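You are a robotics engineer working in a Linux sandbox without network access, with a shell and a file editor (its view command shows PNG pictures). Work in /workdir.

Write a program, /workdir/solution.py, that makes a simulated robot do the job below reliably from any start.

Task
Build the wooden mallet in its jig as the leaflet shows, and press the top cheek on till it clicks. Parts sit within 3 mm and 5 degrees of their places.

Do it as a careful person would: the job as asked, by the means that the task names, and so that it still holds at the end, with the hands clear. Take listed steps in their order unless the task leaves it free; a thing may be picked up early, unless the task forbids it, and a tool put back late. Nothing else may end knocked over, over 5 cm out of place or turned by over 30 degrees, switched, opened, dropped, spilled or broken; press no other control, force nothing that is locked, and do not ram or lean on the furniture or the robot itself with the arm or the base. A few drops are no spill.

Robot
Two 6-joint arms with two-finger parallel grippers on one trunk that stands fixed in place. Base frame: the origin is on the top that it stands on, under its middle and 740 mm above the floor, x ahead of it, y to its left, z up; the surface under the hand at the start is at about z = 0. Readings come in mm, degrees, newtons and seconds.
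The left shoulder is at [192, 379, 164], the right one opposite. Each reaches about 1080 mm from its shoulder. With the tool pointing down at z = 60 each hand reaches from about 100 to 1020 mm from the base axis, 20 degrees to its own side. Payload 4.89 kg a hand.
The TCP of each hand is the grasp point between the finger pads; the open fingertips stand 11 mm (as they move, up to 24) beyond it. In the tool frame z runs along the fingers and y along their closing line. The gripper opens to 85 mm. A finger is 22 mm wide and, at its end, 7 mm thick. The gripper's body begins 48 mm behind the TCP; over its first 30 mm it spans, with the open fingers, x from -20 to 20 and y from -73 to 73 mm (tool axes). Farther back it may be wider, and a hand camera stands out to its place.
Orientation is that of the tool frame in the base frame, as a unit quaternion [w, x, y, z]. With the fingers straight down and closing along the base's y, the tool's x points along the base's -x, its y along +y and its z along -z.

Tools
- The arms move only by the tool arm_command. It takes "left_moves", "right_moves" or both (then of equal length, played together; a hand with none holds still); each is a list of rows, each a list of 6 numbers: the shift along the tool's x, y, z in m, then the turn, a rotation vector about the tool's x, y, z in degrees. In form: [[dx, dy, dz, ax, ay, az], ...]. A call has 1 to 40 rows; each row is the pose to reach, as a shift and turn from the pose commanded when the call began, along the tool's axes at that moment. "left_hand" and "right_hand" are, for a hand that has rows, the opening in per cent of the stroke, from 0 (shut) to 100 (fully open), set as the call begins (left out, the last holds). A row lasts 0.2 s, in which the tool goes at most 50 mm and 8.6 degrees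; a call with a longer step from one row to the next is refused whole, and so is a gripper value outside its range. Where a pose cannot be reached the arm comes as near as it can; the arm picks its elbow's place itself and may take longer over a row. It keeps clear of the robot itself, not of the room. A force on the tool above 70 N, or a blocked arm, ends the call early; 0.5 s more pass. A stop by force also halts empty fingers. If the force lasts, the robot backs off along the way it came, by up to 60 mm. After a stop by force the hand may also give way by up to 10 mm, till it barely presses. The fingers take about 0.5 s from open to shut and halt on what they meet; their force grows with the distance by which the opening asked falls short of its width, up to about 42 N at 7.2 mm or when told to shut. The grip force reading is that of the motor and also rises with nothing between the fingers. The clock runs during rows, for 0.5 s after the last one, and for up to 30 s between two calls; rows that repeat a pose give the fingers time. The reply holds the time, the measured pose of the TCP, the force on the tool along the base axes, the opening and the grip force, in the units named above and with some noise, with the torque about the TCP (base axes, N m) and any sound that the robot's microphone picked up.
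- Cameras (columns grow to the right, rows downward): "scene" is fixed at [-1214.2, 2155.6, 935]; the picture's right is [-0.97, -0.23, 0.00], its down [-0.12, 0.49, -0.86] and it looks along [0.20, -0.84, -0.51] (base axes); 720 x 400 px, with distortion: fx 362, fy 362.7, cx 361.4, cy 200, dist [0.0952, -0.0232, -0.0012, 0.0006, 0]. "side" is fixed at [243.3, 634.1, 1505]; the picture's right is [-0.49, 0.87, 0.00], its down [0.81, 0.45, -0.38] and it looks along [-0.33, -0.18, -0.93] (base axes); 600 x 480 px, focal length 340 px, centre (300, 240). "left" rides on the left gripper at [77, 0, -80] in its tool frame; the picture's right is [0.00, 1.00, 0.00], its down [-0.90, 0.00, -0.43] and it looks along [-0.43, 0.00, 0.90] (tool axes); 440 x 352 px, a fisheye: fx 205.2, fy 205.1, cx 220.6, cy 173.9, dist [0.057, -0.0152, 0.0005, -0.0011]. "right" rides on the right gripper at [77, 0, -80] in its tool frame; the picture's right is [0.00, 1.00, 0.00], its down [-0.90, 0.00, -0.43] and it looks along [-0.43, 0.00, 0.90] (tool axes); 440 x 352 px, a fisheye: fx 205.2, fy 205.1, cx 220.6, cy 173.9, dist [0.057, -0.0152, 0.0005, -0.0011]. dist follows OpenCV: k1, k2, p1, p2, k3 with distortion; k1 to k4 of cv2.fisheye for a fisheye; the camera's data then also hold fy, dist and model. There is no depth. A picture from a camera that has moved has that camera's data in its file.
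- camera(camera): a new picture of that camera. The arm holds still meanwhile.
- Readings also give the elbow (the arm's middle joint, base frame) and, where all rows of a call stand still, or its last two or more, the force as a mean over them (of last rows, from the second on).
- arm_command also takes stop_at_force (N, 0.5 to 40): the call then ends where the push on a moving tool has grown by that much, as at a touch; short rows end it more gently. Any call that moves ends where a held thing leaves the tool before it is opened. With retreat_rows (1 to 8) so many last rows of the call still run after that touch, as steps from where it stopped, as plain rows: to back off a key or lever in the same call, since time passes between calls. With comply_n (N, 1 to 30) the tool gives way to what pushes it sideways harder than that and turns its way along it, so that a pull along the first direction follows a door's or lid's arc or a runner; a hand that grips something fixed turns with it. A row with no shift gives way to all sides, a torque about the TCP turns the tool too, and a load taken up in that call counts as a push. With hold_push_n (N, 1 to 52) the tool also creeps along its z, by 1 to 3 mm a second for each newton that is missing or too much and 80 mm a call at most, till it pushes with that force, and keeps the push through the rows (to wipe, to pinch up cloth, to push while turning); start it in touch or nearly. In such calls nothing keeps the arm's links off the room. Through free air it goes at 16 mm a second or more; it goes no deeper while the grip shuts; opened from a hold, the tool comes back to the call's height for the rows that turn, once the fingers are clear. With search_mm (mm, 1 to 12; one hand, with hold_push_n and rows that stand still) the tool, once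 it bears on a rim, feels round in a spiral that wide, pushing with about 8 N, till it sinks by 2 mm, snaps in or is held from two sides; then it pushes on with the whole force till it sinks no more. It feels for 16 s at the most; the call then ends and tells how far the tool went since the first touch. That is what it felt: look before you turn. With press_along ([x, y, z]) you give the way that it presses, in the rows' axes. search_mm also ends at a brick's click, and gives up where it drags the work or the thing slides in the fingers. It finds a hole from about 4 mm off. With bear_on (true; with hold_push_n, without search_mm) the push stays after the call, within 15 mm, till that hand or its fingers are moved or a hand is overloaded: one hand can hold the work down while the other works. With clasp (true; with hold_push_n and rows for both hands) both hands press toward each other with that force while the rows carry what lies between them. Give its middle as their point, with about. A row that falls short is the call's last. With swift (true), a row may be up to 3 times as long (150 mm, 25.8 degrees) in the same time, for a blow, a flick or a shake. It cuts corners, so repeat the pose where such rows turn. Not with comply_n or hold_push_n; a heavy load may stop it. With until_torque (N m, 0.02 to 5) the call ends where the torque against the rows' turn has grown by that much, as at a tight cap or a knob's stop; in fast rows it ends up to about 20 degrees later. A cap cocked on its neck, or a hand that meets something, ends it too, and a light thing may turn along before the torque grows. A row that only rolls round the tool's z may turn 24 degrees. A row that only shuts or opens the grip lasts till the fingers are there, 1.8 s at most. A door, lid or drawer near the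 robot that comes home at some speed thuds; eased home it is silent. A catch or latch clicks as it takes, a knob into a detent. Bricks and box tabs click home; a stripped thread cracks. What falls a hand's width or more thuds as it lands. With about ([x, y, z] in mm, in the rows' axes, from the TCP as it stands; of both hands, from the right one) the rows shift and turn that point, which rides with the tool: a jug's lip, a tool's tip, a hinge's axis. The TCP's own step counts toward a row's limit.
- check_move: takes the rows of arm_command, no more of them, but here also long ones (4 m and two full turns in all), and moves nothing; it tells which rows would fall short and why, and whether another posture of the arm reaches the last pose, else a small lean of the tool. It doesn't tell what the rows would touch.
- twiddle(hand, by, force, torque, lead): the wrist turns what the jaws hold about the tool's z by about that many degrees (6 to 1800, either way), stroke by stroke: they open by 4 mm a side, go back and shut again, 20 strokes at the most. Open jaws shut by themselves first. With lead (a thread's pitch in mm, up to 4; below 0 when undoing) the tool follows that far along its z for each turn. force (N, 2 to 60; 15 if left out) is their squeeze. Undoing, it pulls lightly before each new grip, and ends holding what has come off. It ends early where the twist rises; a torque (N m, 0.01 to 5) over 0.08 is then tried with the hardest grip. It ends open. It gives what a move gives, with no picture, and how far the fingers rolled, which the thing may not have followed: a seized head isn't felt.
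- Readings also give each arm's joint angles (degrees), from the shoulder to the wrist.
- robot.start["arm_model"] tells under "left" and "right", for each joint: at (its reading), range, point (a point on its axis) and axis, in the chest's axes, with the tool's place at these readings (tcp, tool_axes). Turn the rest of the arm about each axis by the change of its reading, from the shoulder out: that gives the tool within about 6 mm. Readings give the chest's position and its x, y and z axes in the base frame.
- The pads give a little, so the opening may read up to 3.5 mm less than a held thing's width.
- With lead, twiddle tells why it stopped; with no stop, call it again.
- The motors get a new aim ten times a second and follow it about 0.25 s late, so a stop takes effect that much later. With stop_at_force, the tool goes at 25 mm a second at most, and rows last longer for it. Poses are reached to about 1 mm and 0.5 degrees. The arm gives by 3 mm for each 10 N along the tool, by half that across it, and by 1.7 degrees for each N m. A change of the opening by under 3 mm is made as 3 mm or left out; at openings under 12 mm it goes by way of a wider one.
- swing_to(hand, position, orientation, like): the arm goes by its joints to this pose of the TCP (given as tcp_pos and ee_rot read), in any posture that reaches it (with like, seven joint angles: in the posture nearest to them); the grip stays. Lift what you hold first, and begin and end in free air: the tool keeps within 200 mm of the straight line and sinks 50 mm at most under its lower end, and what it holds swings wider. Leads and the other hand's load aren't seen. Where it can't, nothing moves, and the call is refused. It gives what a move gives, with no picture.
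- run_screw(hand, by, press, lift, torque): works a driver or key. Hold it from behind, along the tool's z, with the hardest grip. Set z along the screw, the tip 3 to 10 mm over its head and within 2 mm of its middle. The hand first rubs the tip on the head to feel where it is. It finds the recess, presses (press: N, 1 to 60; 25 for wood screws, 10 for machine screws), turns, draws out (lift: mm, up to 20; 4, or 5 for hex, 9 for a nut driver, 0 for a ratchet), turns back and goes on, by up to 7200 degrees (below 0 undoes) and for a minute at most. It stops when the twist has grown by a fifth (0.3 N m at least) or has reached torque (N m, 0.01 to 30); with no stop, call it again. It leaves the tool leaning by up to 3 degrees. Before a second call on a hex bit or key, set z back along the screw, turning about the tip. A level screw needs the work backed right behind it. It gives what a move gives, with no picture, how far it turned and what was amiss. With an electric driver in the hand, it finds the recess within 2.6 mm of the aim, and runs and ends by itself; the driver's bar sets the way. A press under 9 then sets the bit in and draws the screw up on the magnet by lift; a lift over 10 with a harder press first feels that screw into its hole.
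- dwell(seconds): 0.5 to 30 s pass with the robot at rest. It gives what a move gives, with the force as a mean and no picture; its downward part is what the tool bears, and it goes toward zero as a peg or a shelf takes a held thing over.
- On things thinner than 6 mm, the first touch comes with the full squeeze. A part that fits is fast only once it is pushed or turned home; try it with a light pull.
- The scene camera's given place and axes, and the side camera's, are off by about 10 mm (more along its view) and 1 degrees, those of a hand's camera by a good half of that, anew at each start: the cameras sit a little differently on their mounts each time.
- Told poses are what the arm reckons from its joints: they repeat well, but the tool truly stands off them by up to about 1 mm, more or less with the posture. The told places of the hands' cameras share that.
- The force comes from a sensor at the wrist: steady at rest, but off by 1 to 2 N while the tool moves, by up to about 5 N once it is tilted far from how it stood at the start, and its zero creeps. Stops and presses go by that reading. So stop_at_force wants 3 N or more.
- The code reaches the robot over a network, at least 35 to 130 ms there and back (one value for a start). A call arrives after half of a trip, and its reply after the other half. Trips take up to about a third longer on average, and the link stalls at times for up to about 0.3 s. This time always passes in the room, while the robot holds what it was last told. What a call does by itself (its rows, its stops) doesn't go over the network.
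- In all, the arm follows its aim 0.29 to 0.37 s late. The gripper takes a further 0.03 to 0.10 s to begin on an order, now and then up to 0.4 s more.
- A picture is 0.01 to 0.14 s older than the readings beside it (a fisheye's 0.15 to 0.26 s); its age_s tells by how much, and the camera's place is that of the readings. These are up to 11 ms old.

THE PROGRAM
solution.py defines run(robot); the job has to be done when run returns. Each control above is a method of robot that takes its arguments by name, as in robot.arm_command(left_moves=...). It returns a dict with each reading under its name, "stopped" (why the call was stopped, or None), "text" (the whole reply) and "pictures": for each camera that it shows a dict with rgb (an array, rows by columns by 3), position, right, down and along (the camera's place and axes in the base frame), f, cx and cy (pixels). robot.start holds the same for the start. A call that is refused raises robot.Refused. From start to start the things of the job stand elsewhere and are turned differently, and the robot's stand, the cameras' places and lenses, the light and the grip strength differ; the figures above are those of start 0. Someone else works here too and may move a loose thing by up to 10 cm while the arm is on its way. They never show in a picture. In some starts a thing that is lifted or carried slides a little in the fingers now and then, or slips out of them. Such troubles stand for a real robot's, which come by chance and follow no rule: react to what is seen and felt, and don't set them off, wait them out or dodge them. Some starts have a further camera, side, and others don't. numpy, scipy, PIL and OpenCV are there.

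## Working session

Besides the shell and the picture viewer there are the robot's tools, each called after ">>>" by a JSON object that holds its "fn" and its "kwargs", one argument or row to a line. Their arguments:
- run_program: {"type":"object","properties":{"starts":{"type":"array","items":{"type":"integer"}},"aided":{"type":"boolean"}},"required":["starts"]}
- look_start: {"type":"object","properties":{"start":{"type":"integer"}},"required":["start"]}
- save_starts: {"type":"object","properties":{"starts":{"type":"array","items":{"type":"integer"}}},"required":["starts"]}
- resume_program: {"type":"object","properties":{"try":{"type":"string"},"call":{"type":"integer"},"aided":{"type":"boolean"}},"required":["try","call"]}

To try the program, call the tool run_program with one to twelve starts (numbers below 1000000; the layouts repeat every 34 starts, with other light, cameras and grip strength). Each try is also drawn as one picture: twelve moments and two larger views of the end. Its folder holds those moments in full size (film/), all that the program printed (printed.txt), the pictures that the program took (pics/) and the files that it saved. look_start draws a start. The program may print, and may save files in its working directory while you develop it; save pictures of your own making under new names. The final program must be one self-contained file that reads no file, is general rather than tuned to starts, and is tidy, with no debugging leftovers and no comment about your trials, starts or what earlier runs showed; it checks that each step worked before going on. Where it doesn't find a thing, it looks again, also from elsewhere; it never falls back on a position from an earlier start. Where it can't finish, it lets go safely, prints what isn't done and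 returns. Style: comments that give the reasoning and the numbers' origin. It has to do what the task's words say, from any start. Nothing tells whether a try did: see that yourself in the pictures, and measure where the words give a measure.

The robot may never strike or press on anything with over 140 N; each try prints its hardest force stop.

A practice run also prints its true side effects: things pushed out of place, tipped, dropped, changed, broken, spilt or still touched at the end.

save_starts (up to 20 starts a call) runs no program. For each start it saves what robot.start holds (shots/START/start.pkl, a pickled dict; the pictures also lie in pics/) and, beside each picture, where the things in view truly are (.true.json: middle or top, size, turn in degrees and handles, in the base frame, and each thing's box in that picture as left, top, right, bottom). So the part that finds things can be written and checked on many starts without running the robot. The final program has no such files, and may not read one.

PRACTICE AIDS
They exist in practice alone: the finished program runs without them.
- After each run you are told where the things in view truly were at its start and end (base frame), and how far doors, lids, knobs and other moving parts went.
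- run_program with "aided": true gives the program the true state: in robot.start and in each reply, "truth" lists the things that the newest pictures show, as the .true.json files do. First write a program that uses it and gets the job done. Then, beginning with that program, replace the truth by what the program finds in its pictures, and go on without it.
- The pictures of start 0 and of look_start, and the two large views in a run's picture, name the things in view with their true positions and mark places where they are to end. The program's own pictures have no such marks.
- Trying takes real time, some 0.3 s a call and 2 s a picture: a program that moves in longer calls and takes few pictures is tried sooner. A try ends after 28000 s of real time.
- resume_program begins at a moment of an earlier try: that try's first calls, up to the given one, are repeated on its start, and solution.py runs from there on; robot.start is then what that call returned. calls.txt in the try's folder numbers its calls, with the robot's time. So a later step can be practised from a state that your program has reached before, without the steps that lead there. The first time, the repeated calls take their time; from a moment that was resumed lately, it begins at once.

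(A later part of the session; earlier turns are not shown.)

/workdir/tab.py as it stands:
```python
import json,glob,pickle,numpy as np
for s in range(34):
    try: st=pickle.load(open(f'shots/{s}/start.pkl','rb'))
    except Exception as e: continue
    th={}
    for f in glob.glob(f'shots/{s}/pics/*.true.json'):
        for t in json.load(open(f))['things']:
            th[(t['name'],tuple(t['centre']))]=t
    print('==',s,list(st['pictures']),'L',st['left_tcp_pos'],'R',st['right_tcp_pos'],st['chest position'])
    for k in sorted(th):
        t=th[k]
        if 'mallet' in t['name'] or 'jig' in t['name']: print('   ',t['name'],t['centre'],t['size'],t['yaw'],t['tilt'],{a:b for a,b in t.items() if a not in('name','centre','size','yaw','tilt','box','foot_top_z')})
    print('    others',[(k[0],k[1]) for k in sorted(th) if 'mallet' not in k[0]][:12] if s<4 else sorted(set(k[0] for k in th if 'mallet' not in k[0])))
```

```bash
cd /workdir; python3 tab.py | tail -n +121; cat > mont.py <<'E'
import pickle,sys,numpy as np,cv2
def sheet(ims,cols,name):
    h=max(i.shape[0] for i in ims);w=max(i.shape[1] for i in ims)
    rows=(len(ims)+cols-1)//cols
    o=np.zeros((rows*h,cols*w,3),np.uint8)
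    for k,i in enumerate(ims):
        o[k//cols*h:k//cols*h+i.shape[0],k%cols*w:k%cols*w+i.shape[1]]=i
    cv2.imwrite(name,o[...,::-1])
if __name__=='__main__':
    ims=[]
    for s in range(0,8):
        st=pickle.load(open(f'shots/{s}/start.pkl','rb'))
        for c in('right','left'):
            im=st['pictures'][c]['rgb'].copy(); cv2.putText(im,f'{s}{c}',(5,20),0,.6,(255,255,0),2); ims.append(im)
    sheet(ims,4,'m1.png')
E
python3 mont.py
```

```text
    mallet leaflet [596.0, 505.0, 133.0] [420.0, 193.0, 265.0] -94.0 0 {}
    pegged mallet cheek [86.0, 621.0, 25.0] [58.0, 130.0, 49.0] 52.0 0 {}
    smooth mallet cheek [102.0, 194.0, 10.0] [58.0, 130.0, 19.0] -45.0 0 {}
    others ['drum washer', 'new sanding sleeve', 'sander leaflet', 'spindle knob', 'spindle sanding machine', 'worn sanding sleeve']
== 16 ['scene', 'right', 'left', 'side'] L [309.0, 780.8, 276.3] R [387.8, 22.7, 345.5] [-0.1, -0.1, 164.0]
    mallet core block [393.0, 86.0, 10.0] [58.0, 52.0, 19.0] -96.0 180 {}
    mallet core block [489.0, 635.0, 10.0] [58.0, 52.0, 19.0] 153.0 0 {}
    mallet handle [401.0, 373.0, 9.0] [300.0, 37.0, 19.0] -92.0 0 {}
    mallet leaflet [573.0, 342.0, 133.0] [420.0, 193.0, 265.0] -81.0 0 {}
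    pegged mallet cheek [209.0, 628.0, 25.0] [58.0, 130.0, 49.0] 170.0 0 {}
    smooth mallet cheek [233.0, 109.0, 10.0] [58.0, 130.0, 19.0] -23.0 0 {}
    others ['drum washer', 'new sanding sleeve', 'spindle knob', 'worn sanding sleeve']
== 17 ['scene', 'right', 'left', 'side'] L [349.7, 897.5, 259.8] R [474.0, 31.1, 289.3] [0.1, 0.1, 164.1]
    mallet core block [412.0, 190.0, 10.0] [58.0, 52.0, 19.0] -64.0 180 {}
    mallet core block [477.0, 573.0, 10.0] [58.0, 52.0, 19.0] 17.0 0 {}
    mallet handle [393.0, 406.0, 9.0] [300.0, 37.0, 19.0] 90.0 0 {}
    mallet leaflet [597.0, 303.0, 133.0] [420.0, 193.0, 265.0] -83.0 0 {}
    pegged mallet cheek [273.0, 703.0, 25.0] [58.0, 130.0, 49.0] 121.0 0 {}
    smooth mallet cheek [221.0, 159.0, 10.0] [58.0, 130.0, 19.0] 164.0 0 {}
    others ['drum washer', 'label feeder', 'new sanding sleeve', 'sander leaflet', 'spindle knob', 'spindle sanding machine', 'worn sanding sleeve']
== 18 ['scene', 'right', 'left', 'side'] L [350.3, 899.3, 253.2] R [473.8, 27.4, 282.2] [0.1, -0.0, 163.9]
    mallet core block [296.0, 841.0, 10.0] [58.0, 52.0, 19.0] 88.0 0 {}
    mallet core block [322.0, 162.0, 10.0] [58.0, 52.0, 19.0] -95.0 180 {}
    mallet handle [401.0, 542.0, 9.0] [300.0, 37.0, 19.0] -94.0 0 {}
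    mallet leaflet [592.0, 363.0, 133.0] [420.0, 193.0, 265.0] -97.0 0 {}
    pegged mallet cheek [88.0, 697.0, 25.0] [58.0, 130.0, 49.0] -154.0 0 {}
    smooth mallet cheek [84.0, 223.0, 10.0] [58.0, 130.0, 19.0] 180.0 0 {}
    others ['drum washer', 'new sanding sleeve', 'sander leaflet', 'spindle knob', 'spindle sanding machine', 'worn sanding sleeve']
== 19 ['scene', 'right', 'left', 'side'] L [350.9, 888.3, 264.4] R [473.2, 37.0, 298.2] [0.0, -0.0, 164.0]
    mallet core block [392.0, 772.0, 10.0] [58.0, 52.0, 19.0] -21.0 0 {}
    mallet core block [465.0, 218.0, 10.0] [58.0, 52.0, 19.0] -71.0 180 {}
    mallet handle [397.0, 468.0, 9.0] [300.0, 37.0, 19.0] -81.0 0 {}
    pegged mallet cheek [260.0, 781.0, 25.0] [58.0, 130.0, 49.0] -172.0 0 {}
    smooth mallet cheek [255.0, 232.0, 10.0] [58.0, 130.0, 19.0] -86.0 0 {}
    others ['drum washer', 'new sanding sleeve', 'sander leaflet', 'spindle knob', 'spindle sanding machine', 'worn sanding sleeve']
== 20 ['scene', 'right', 'left', 'side'] L [484.8, 420.5, 279.7] R [556.5, -71.3, 252.6] [0.1, 0.1, 164.0]
    mallet core block [406.0, -99.0, 10.0] [58.0, 52.0, 19.0] -75.0 180 {}
    mallet core block [427.0, 354.0, 10.0] [58.0, 52.0, 19.0] -44.0 0 {}
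    mallet handle [426.0, 133.0, 9.0] [300.0, 37.0, 19.0] -105.0 0 {}
    mallet leaflet [609.0, 221.0, 133.0] [420.0, 193.0, 265.0] -86.0 0 {}
    pegged mallet cheek [121.0, 226.0, 25.0] [58.0, 130.0, 49.0] 89.0 0 {}
    smooth mallet cheek [196.0, -110.0, 10.0] [58.0, 130.0, 19.0] 24.0 0 {}
    others ['new sanding sleeve']
== 21 ['scene', 'right', 'left', 'side'] L [402.2, 483.6, 287.7] R [388.5, 12.5, 356.3] [-0.1, 0.2, 164.2]
    mallet core block [412.0, 12.0, 10.0] [58.0, 52.0, 19.0] -67.0 180 {}
    mallet core block [435.0, 498.0, 10.0] [58.0, 52.0, 19.0] 82.0 0 {}
    mallet handle [424.0, 237.0, 9.0] [300.0, 37.0, 19.0] -83.0 0 {}
    mallet leaflet [605.0, 233.0, 133.0] [420.0, 193.0, 265.0] -83.0 0 {}
    pegged mallet cheek [239.0, 529.0, 25.0] [58.0, 130.0, 49.0] 11.0 0 {}
    smooth mallet cheek [180.0, 21.0, 10.0] [58.0, 130.0, 19.0] -119.0 0 {}
    others ['new sanding sleeve']
== 22 ['scene', 'right', 'left', 'side'] L [349.7, 900.5, 340.6] R [561.2, 2.6, 304.1] [0.1, 0.0, 163.9]
    mallet core block [328.0, 190.0, 10.0] [58.0, 52.0, 19.0] -59.0 180 {}
    mallet core block [398.0, 739.0, 10.0] [58.0, 52.0, 19.0] 61.0 0 {}
    mallet handle [386.0, 497.0, 9.0] [300.0, 37.0, 19.0] 96.0 0 {}
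    pegged mallet cheek [226.0, 735.0, 25.0] [58.0, 130.0, 49.0] -142.0 0 {}
    smooth mallet cheek [163.0, 258.0, 10.0] [58.0, 130.0, 19.0] 75.0 0 {}
    others ['drum washer', 'new sanding sleeve', 'sander leaflet', 'spindle knob', 'worn sanding sleeve']
== 23 ['scene', 'right', 'left', 'side'] L [285.8, 763.7, 256.3] R [387.3, 28.2, 326.3] [0.0, 0.0, 164.2]
    mallet core block [421.0, 762.0, 10.0] [58.0, 52.0, 19.0] -110.0 0 {}
    mallet core block [465.0, 229.0, 10.0] [58.0, 52.0, 19.0] -64.0 180 {}
    mallet handle [400.0, 438.0, 9.0] [300.0, 37.0, 19.0] -83.0 0 {}
    pegged mallet cheek [108.0, 666.0, 25.0] [58.0, 130.0, 49.0] -95.0 0 {}
    smooth mallet cheek [214.0, 202.0, 10.0] [58.0, 130.0, 19.0] -129.0 0 {}
    others ['drum washer', 'new sanding sleeve', 'sander leaflet', 'spindle knob', 'spindle sanding machine', 'worn sanding sleeve']
== 24 ['scene', 'right', 'left', 'side'] L [300.2, 773.7, 317.0] R [384.7, 56.6, 338.9] [-0.0, 0.1, 164.1]
    mallet core block [350.0, 44.0, 10.0] [58.0, 52.0, 19.0] -81.0 180 {}
    mallet core block [404.0, 562.0, 10.0] [58.0, 52.0, 19.0] -134.0 0 {}
    mallet handle [447.0, 284.0, 9.0] [300.0, 37.0, 19.0] 74.0 0 {}
    mallet leaflet [627.0, 292.0, 133.0] [420.0, 193.0, 265.0] -93.0 0 {}
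    pegged mallet cheek [230.0, 589.0, 25.0] [58.0, 130.0, 49.0] -1.0 0 {}
    smooth mallet cheek [150.0, 87.0, 10.0] [58.0, 130.0, 19.0] 108.0 0 {}
    others ['new sanding sleeve']
== 25 ['scene', 'right', 'left', 'side'] L [155.7, 797.2, 279.5] R [474.8, 4.1, 287.7] [-0.0, -0.2, 164.1]
    mallet core block [334.0, 757.0, 10.0] [58.0, 52.0, 19.0] -161.0 0 {}
    mallet core block [396.0, 212.0, 10.0] [58.0, 52.0, 19.0] -91.0 180 {}
    mallet handle [380.0, 412.0, 9.0] [300.0, 37.0, 19.0] -89.0 0 {}
    pegged mallet cheek [120.0, 731.0, 25.0] [58.0, 130.0, 49.0] -75.0 0 {}
    smooth mallet cheek [273.0, 167.0, 10.0] [58.0, 130.0, 19.0] 127.0 0 {}
    others ['drum washer', 'new sanding sleeve', 'sander leaflet', 'spindle knob', 'spindle sanding machine', 'worn sanding sleeve']
== 26 ['scene', 'right', 'left', 'side'] L [350.3, 894.0, 292.2] R [466.9, 84.9, 313.3] [-0.1, 0.0, 164.0]
    mallet core block [270.0, 154.0, 10.0] [58.0, 52.0, 19.0] -98.0 180 {}
    mallet core block [392.0, 704.0, 10.0] [58.0, 52.0, 19.0] -177.0 0 {}
    mallet handle [412.0, 454.0, 9.0] [300.0, 37.0, 19.0] -87.0 0 {}
    mallet leaflet [564.0, 420.0, 133.0] [420.0, 193.0, 265.0] -87.0 0 {}
    pegged mallet cheek [256.0, 748.0, 25.0] [58.0, 130.0, 49.0] -88.0 0 {}
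    smooth mallet cheek [112.0, 247.0, 10.0] [58.0, 130.0, 19.0] 110.0 0 {}
    others ['drum washer', 'new sanding sleeve', 'sander leaflet', 'spindle knob', 'worn sanding sleeve']
== 27 ['scene', 'right', 'left', 'side'] L [167.7, 807.8, 314.6] R [388.4, 16.5, 343.6] [-0.1, -0.1, 164.0]
    mallet core block [309.0, 780.0, 10.0] [58.0, 52.0, 19.0] -124.0 0 {}
    mallet core block [438.0, 219.0, 10.0] [58.0, 52.0, 19.0] -125.0 180 {}
    mallet handle [419.0, 476.0, 9.0] [300.0, 37.0, 19.0] -86.0 0 {}
    pegged mallet cheek [174.0, 695.0, 25.0] [58.0, 130.0, 49.0] 73.0 0 {}
    smooth mallet cheek [253.0, 174.0, 10.0] [58.0, 130.0, 19.0] -122.0 0 {}
    others ['drum washer', 'new sanding sleeve', 'sander leaflet', 'spindle knob', 'spindle sanding machine', 'worn sanding sleeve']
== 28 ['scene', 'right', 'left', 'side'] L [312.3, 784.8, 325.3] R [384.3, 57.6, 311.6] [-0.0, 0.2, 164.1]
    mallet core block [397.0, 186.0, 10.0] [58.0, 52.0, 19.0] -92.0 180 {}
    mallet core block [463.0, 718.0, 10.0] [58.0, 52.0, 19.0] -9.0 0 {}
    mallet handle [422.0, 483.0, 9.0] [300.0, 37.0, 19.0] -95.0 0 {}
    pegged mallet cheek [191.0, 667.0, 25.0] [58.0, 130.0, 49.0] -65.0 0 {}
    smooth mallet cheek [291.0, 201.0, 10.0] [58.0, 130.0, 19.0] 158.0 0 {}
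    others ['drum washer', 'new sanding sleeve', 'sander leaflet', 'spindle knob', 'spindle sanding machine', 'worn sanding sleeve']
== 29 ['scene', 'right', 'left', 'side'] L [409.7, 483.0, 352.3] R [385.2, 51.8, 331.0] [-0.0, 0.2, 163.8]
    mallet core block [337.0, 187.0, 10.0] [58.0, 52.0, 19.0] -121.0 180 {}
    mallet core block [337.0, 661.0, 10.0] [58.0, 52.0, 19.0] 105.0 0 {}
    mallet handle [415.0, 458.0, 9.0] [300.0, 37.0, 19.0] -88.0 0 {}
    mallet leaflet [585.0, 479.0, 133.0] [420.0, 193.0, 265.0] -82.0 0 {}
    pegged mallet cheek [154.0, 680.0, 25.0] [58.0, 130.0, 49.0] 53.0 0 {}
    smooth mallet cheek [245.0, 199.0, 10.0] [58.0, 130.0, 19.0] 172.0 0 {}
    others ['drum washer', 'new sanding sleeve', 'sander leaflet', 'spindle knob', 'spindle sanding machine', 'worn sanding sleeve']
== 30 ['scene', 'right', 'left', 'side'] L [165.9, 805.9, 303.0] R [467.2, 83.2, 336.5] [0.1, 0.0, 164.0]
    mallet core block [256.0, 800.0, 10.0] [58.0, 52.0, 19.0] -115.0 0 {}
    mallet core block [489.0, 249.0, 10.0] [58.0, 52.0, 19.0] -107.0 180 {}
    mallet handle [385.0, 509.0, 9.0] [300.0, 37.0, 19.0] -89.0 0 {}
    pegged mallet cheek [125.0, 684.0, 25.0] [58.0, 130.0, 49.0] 49.0 0 {}
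    smooth mallet cheek [126.0, 217.0, 10.0] [58.0, 130.0, 19.0] -147.0 0 {}
    others ['drum washer', 'new sanding sleeve', 'sander leaflet', 'spindle knob', 'worn sanding sleeve']
== 31 ['scene', 'right', 'left', 'side'] L [350.5, 894.1, 271.0] R [474.3, 11.8, 290.4] [-0.0, -0.0, 164.0]
    mallet core block [359.0, 254.0, 10.0] [58.0, 52.0, 19.0] -108.0 180 {}
    mallet core block [395.0, 682.0, 10.0] [58.0, 52.0, 19.0] -83.0 0 {}
    mallet handle [408.0, 473.0, 9.0] [300.0, 37.0, 19.0] -94.0 0 {}
    pegged mallet cheek [350.0, 813.0, 25.0] [58.0, 130.0, 49.0] -138.0 0 {}
    smooth mallet cheek [207.0, 197.0, 10.0] [58.0, 130.0, 19.0] -142.0 0 {}
    others ['drum washer', 'new sanding sleeve', 'sander leaflet', 'spindle knob', 'spindle sanding machine', 'worn sanding sleeve']
== 32 ['scene', 'right', 'left', 'side'] L [420.5, 444.3, 295.2] R [472.0, 47.6, 294.5] [-0.1, -0.1, 164.1]
    mallet core block [416.0, 151.0, 10.0] [58.0, 52.0, 19.0] -103.0 180 {}
    mallet core block [424.0, 694.0, 10.0] [58.0, 52.0, 19.0] 146.0 0 {}
    mallet handle [401.0, 418.0, 9.0] [300.0, 37.0, 19.0] -74.0 0 {}
    mallet leaflet [614.0, 368.0, 133.0] [420.0, 193.0, 265.0] -93.0 0 {}
    pegged mallet cheek [234.0, 596.0, 25.0] [58.0, 130.0, 49.0] 45.0 0 {}
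    smooth mallet cheek [192.0, 118.0, 10.0] [58.0, 130.0, 19.0] -93.0 0 {}
    others ['new sanding sleeve']
== 33 ['scene', 'right', 'left', 'side'] L [307.2, 779.8, 306.2] R [388.4, 15.7, 344.2] [0.1, 0.1, 164.2]
    mallet core block [356.0, 727.0, 10.0] [58.0, 52.0, 19.0] 119.0 0 {}
    mallet core block [417.0, 245.0, 10.0] [58.0, 52.0, 19.0] -64.0 180 {}
    mallet handle [408.0, 469.0, 9.0] [300.0, 37.0, 19.0] -99.0 0 {}
    pegged mallet cheek [93.0, 643.0, 25.0] [58.0, 130.0, 49.0] 33.0 0 {}
    smooth mallet cheek [335.0, 146.0, 10.0] [58.0, 130.0, 19.0] -91.0 0 {}
    others ['drum washer', 'new sanding sleeve', 'sander leaflet', 'spindle knob', 'spindle sanding machine', 'worn sanding sleeve']
```

View /workdir/m1.png

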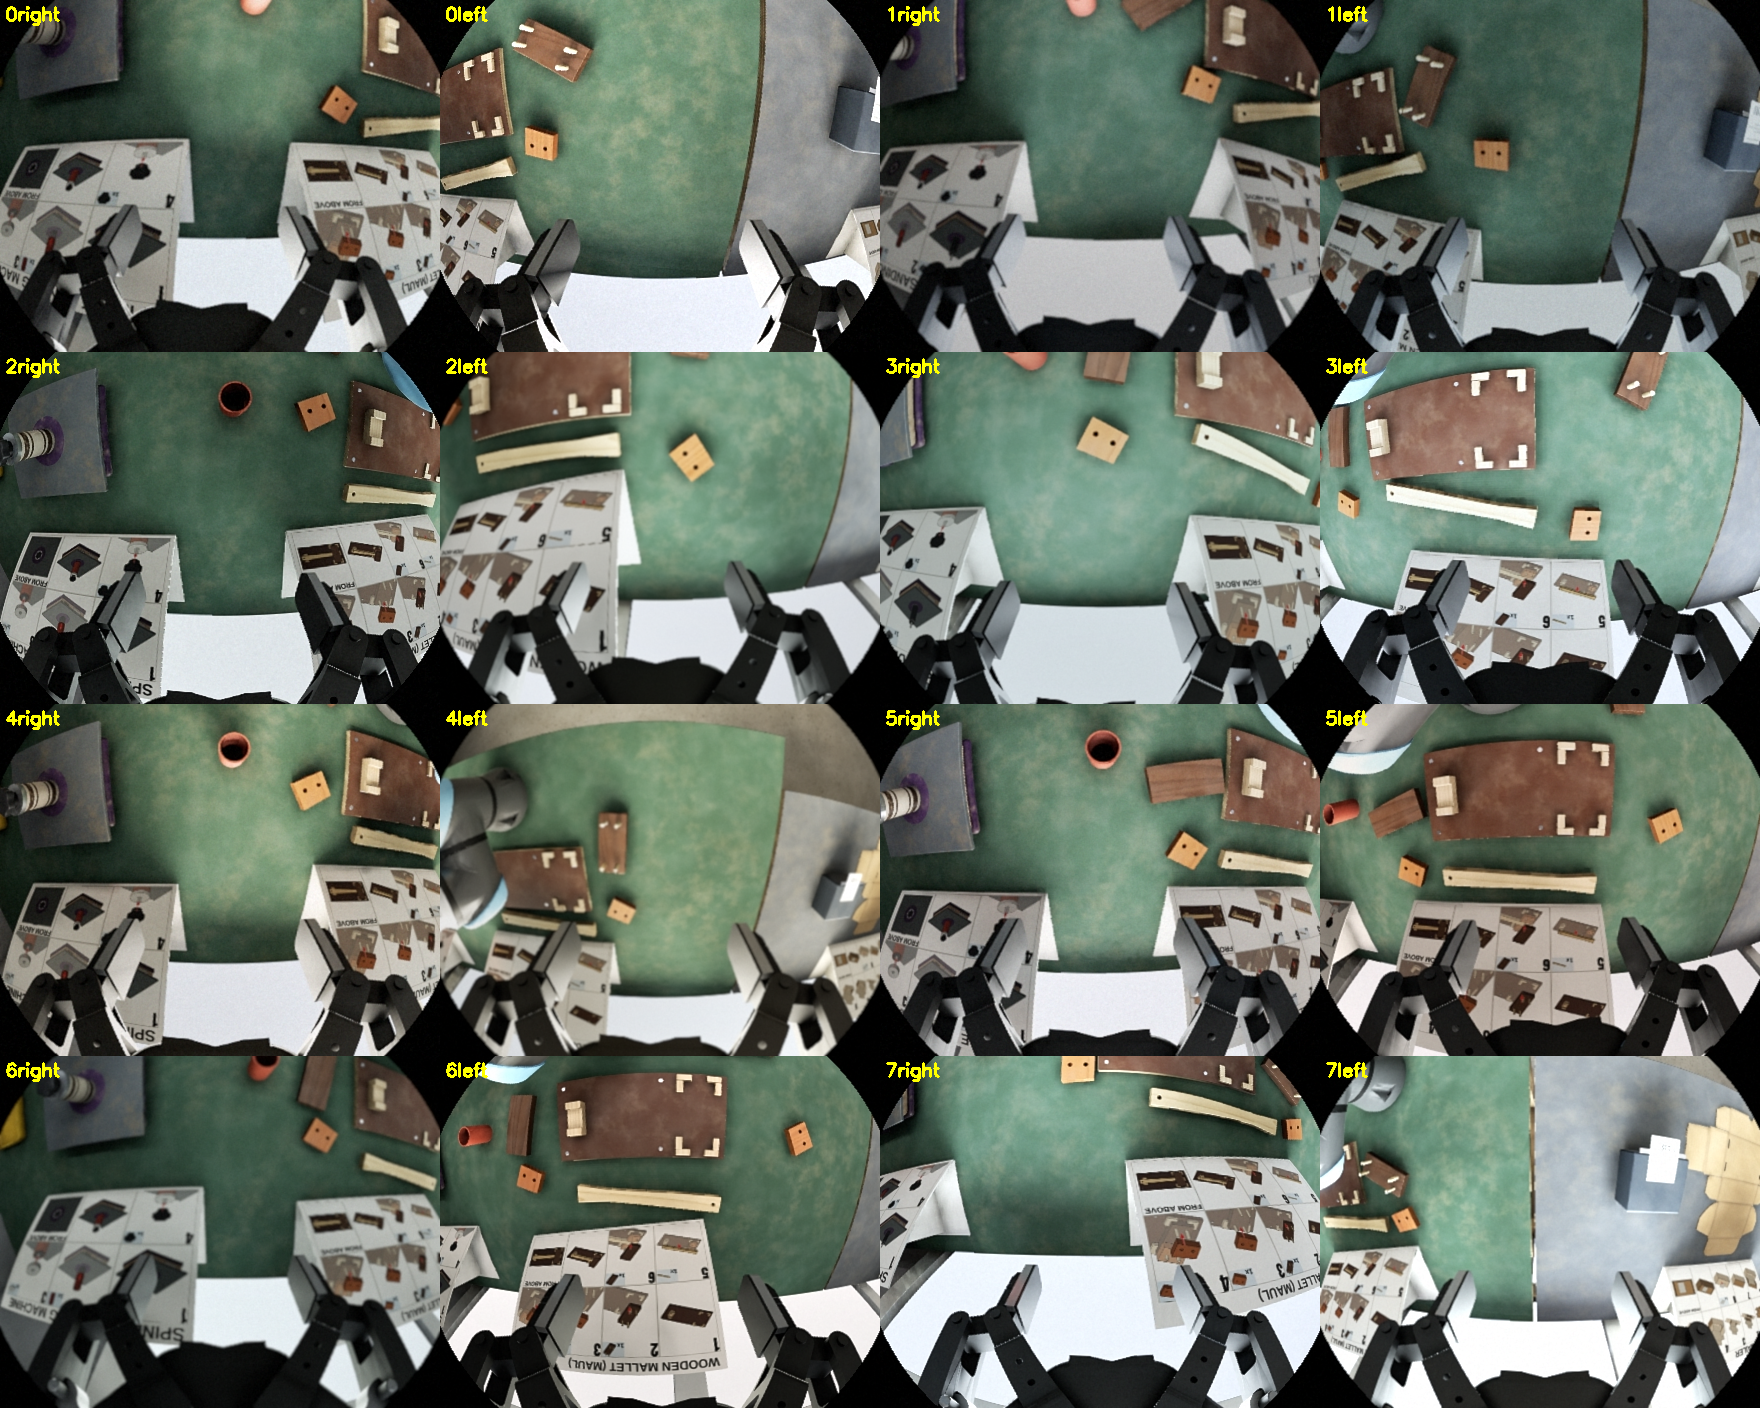

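```bash
cd /workdir; cat > lib.py <<'E'
import numpy as np, cv2, pickle
from scipy.spatial.transform import Rotation as Rot
def down(yaw,pitch=0):
    "tool down; yaw about base z; pitch>0 tips the fingers ahead"
    return Rot.from_euler('z',yaw,degrees=True).as_matrix()@Rot.from_euler('y',-pitch,degrees=True).as_matrix()@np.diag([-1.,1,-1])
class Arm:
    def __init__(s,robot,side):
        s.r=robot;s.side=side;s.take(robot.start)
    def take(s,rep):
        s.rep=rep
        s.p=np.array(rep[s.side+'_tcp_pos'],float);q=rep[s.side+'_ee_rot']
        s.R=Rot.from_quat([q[1],q[2],q[3],q[0]]).as_matrix()
    def go(s,p,R=None,hand=None,step=40,**kw):
        R=s.R if R is None else R
        d=s.R.T@(np.array(p,float)-s.p);w=Rot.from_matrix(s.R.T@R).as_rotvec(degrees=True)
        n=int(max(1,np.ceil(np.linalg.norm(d)/step),np.ceil(np.linalg.norm(w)/8)))
        rows=[list(np.r_[d/1000,w]*(k+1)/n) for k in range(n)]
        rows+=rows[-1:]
        a={s.side+'_moves':rows}
        if hand is not None:a[s.side+'_hand']=hand
        rep=s.r.arm_command(**a,**kw);s.take(rep)
        print(s.side,'go',np.round(p),'->',s.p,rep['stopped'],rep[s.side+'_joint angles'],list(rep['pictures']))
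        return rep
E
cat lib.py > solution.py; cat >> solution.py <<'E'
def run(robot):
    L=Arm(robot,'left')
    T={t['name']:t for t in robot.start['truth']} if isinstance(robot.start['truth'],list) else None
    print(robot.start['truth'])
    out=[]
    L.go([380,600,330],down(0))
    for y in (500,365,250):
        for (x,z,p) in ((440,230,35),(440,130,35)):
            rep=L.go([x,y,z],down(0,p))
            r=robot.camera(camera='left');out.append(r)
    print(rep['text']); print(r['text'])
    L.go([380,450,260],down(0))
    for y in (300,450,600):
        L.go([300,y,130],down(0))
        out.append(robot.camera(camera='left'))
    pickle.dump(out,open('out.pkl','wb'))
E
```

```text
(no output)
```

>>> {"fn": "run_program", "kwargs": {
  "starts": [0],
  "aided": true
}}

```text
start 0: the program ran to its end; ended at 21 s after 20 calls; force stops 0; side effects: none; picture: runs/003_start0/film.png
truly, at the start (base frame, mm): pegged mallet cheek middle [215.0, 729.0, 25.0], turned -34.0 degrees; mallet core block middle [373.0, 687.0, 10.0], turned -104.0 degrees; mallet core block middle [428.0, 239.0, 10.0], turned -117.0 degrees; mallet handle middle [441.0, 454.0, 9.0], turned -81.0 degrees; smooth mallet cheek middle [181.0, 176.0, 10.0], turned 1.0 degrees; new sanding sleeve middle [260.0, 75.0, 38.0], turned -90.0 degrees; spindle knob middle [290.0, -245.0, 166.0], turned -90.0 degrees; drum washer middle [290.0, -245.0, 149.0], turned -90.0 degrees; sander leaflet middle [599.0, -245.0, 133.0], turned -90.0 degrees; worn sanding sleeve middle [290.0, -245.0, 106.0], turned -90.0 degrees; spindle sanding machine middle [291.0, -245.0, 85.0], turned -90.0 degrees; mallet leaflet middle [601.0, 365.0, 133.0], turned -90.0 degrees
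truly, at the end (base frame, mm): pegged mallet cheek middle [215.0, 729.0, 25.0], turned -34.0 degrees; mallet core block middle [373.0, 687.0, 10.0], turned -104.0 degrees; mallet core block middle [428.0, 239.0, 10.0], turned -117.0 degrees; mallet handle middle [441.0, 454.0, 9.0], turned -81.0 degrees; smooth mallet cheek middle [181.0, 176.0, 10.0], turned 1.0 degrees; new sanding sleeve middle [260.0, 75.0, 38.0], turned -90.0 degrees; spindle knob middle [290.0, -245.0, 166.0], turned -90.0 degrees; drum washer middle [290.0, -245.0, 149.0], turned -90.0 degrees; sander leaflet middle [599.0, -245.0, 133.0], turned -90.0 degrees; worn sanding sleeve middle [290.0, -245.0, 106.0], turned -90.0 degrees; mallet leaflet middle [601.0, 365.0, 133.0], turned -90.0 degrees; spindle sanding machine middle [291.0, -245.0, 85.0], turned -90.0 degrees
.0, 48.0, 9.0], 'yaw': -90.0, 'tilt': 0, 'foot_top_z': [144.0, 153.0]}, {'name': 'sander leaflet', 'centre': [599.0, -245.0, 133.0], 'size': [420.0, 193.0, 265.0], 'yaw': -90.0, 'tilt': 0, 'foot_top_z': [0.0, 265.0]}, {'name': 'worn sanding sleeve', 'centre': [290.0, -245.0, 106.0], 'size': [44.0, 44.0, 75.0], 'yaw': -90.0, 'tilt': 0, 'foot_top_z': [68.0, 143.0]}, {'name': 'spindle sanding machine', 'centre': [291.0, -245.0, 85.0], 'size': [230.0, 203.0, 169.0], 'yaw': -90.0, 'tilt': 0, 'foot_top_z': [0.0, 169.0]}, {'name': 'mallet leaflet', 'centre': [601.0, 365.0, 133.0], 'size': [420.0, 193.0, 265.0], 'yaw': -90.0, 'tilt': 0, 'foot_top_z': [0.0, 265.0]}]
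left go [380 600 330] -> [379.6 600.2 330.5] None [-50.8, -20.8, 0.0, 109.2, 88.5, 90.0, -50.8] []
left go [440 500 230] -> [440.5 500.  230.1] None [-50.1, -35.5, 0.0, 143.7, 132.4, 63.9, -44.1] []
left go [440 500 130] -> [439.3 499.2 129.8] None [-50.2, -22.1, 0.0, 155.8, 157.8, 63.8, -44.3] []
left go [440 365 230] -> [439.7 365.5 229.5] None [-19.8, -34.6, 0.0, 145.6, 144.3, 79.1, -16.8] []
left go [440 365 130] -> [439.9 364.7 130.1] None [-20.1, -18.6, 0.0, 157.2, 172.0, 78.5, -16.8] []
left go [440 250 230] -> [440.5 249.5 230.3] None [8.2, -22.8, 0.0, 140.6, 152.2, 94.6, 6.7] []
left go [440 250 130] -> [439.7 250.2 129.9] None [8.1, -7.3, 0.0, 150.6, 178.0, 94.6, 6.6] []
t: 13.1
left_tcp_pos: [439.7, 250.2, 129.9]
left_ee_rot: [0.301, 0.0, 0.954, 0.001]
left_contact_force: [-2.0, -0.9, 0.3]
left_wrist_torque: [0.08, -0.21, 0.08]
left_width: 85.1
left_grasp_force: 0.0
left_joint angles: [8.1, -7.3, 0.0, 150.6, 178.0, 94.6, 6.6]
left_elbow: [6.0, 421.0, 585.9]
right_tcp_pos: [474.8, 14.6, 278.8]
right_ee_rot: [0.0, 0.0, 1.0, 0.0]
right_contact_force: [0.3, 0.2, 0.2]
right_wrist_torque: [-0.03, 0.04, 0.0]
right_width: 85.1
right_grasp_force: 0.1
right_joint angles: [33.5, 13.3, 0.0, 85.1, 98.4, 90.0, 33.4]
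right_elbow: [137.0, -359.9, 578.0]
left joints allow a turn about the tool's z of: [180.0, -160.0]
chest position: [0.1, 0.1, 163.9]
chest axes: [[1.0, 0.0, 0.0], [0.0, 1.0, 0.0], [0.0, 0.0, 1.0]]
taken
left go [380 450 260] -> [379.7 449.9 258.9] None [-30.3, -27.9, 0.0, 123.6, 95.7, 89.7, -30.3] []
left go [300 300 130] -> [299.5 300.  130.1] None [-3.4, -32.7, 0.0, 145.0, 112.1, 90.0, -3.4] []
left go [300 450 130] -> [300.3 450.1 129.8] None [-40.8, -40.0, 0.0, 147.5, 107.7, 89.9, -40.9] []
left go [300 600 130] -> [300.2 600.4 129.6] None [-63.2, -25.0, 0.0, 141.9, 116.7, 90.2, -63.3] []
```

```bash
cd /workdir; ls -R runs/003_start0 | head -60; cat runs/003_start0/calls.txt | cut -c1-200 | head -30; python3 - <<'E'
import pickle,cv2,numpy as np
from mont import sheet
o=pickle.load(open('runs/003_start0/out.pkl','rb'))
print(o[0].keys())
ims=[cv2.resize(r['pictures']['left']['rgb'][::-1,::-1],None,fx=2,fy=2,interpolation=cv2.INTER_CUBIC) for r in o]
sheet(ims[:4],2,'m1.png'); sheet(ims[4:6],2,'m3.png');sheet(ims[6:],2,'m2.png')
E
```

```text
runs/003_start0:
calls.txt
film
film.png
out.pkl
pics
printed.txt
solution.py

runs/003_start0/film:
00_0s.png
01_0s.png
02_6s.png
03_6s.png
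04_6s.png
05_11s.png
06_11s.png
07_18s.png
08_18s.png
09_18s.png
10_21s.png
11_21s.png

runs/003_start0/pics:
000_left.json
000_left.png
000_right.json
000_right.png
000_scene.json
000_scene.png
000_side.json
000_side.png
003_left.json
003_left.png
006_left.json
006_left.png
008_left.json
008_left.png
010_left.json
010_left.png
013_left.json
013_left.png
015_left.json
015_left.png
019_left.json
019_left.png
021_left.json
021_left.png
023_left.json
023_left.png
1 2.5 s arm_command
2 4.5 s arm_command
3 4.5 s camera
4 6.0 s arm_command
5 6.1 s camera
6 8.0 s arm_command
7 8.1 s camera
8 9.6 s arm_command
9 9.7 s camera
10 11.5 s arm_command
11 11.5 s camera
12 13.1 s arm_command
13 13.1 s camera
14 15.5 s arm_command
15 17.6 s arm_command
16 17.7 s camera
17 19.4 s arm_command
18 19.5 s camera
19 21.2 s arm_command
20 21.3 s camera
dict_keys(['stopped', 'text', 'taken', 'truth', 'pictures'])
```

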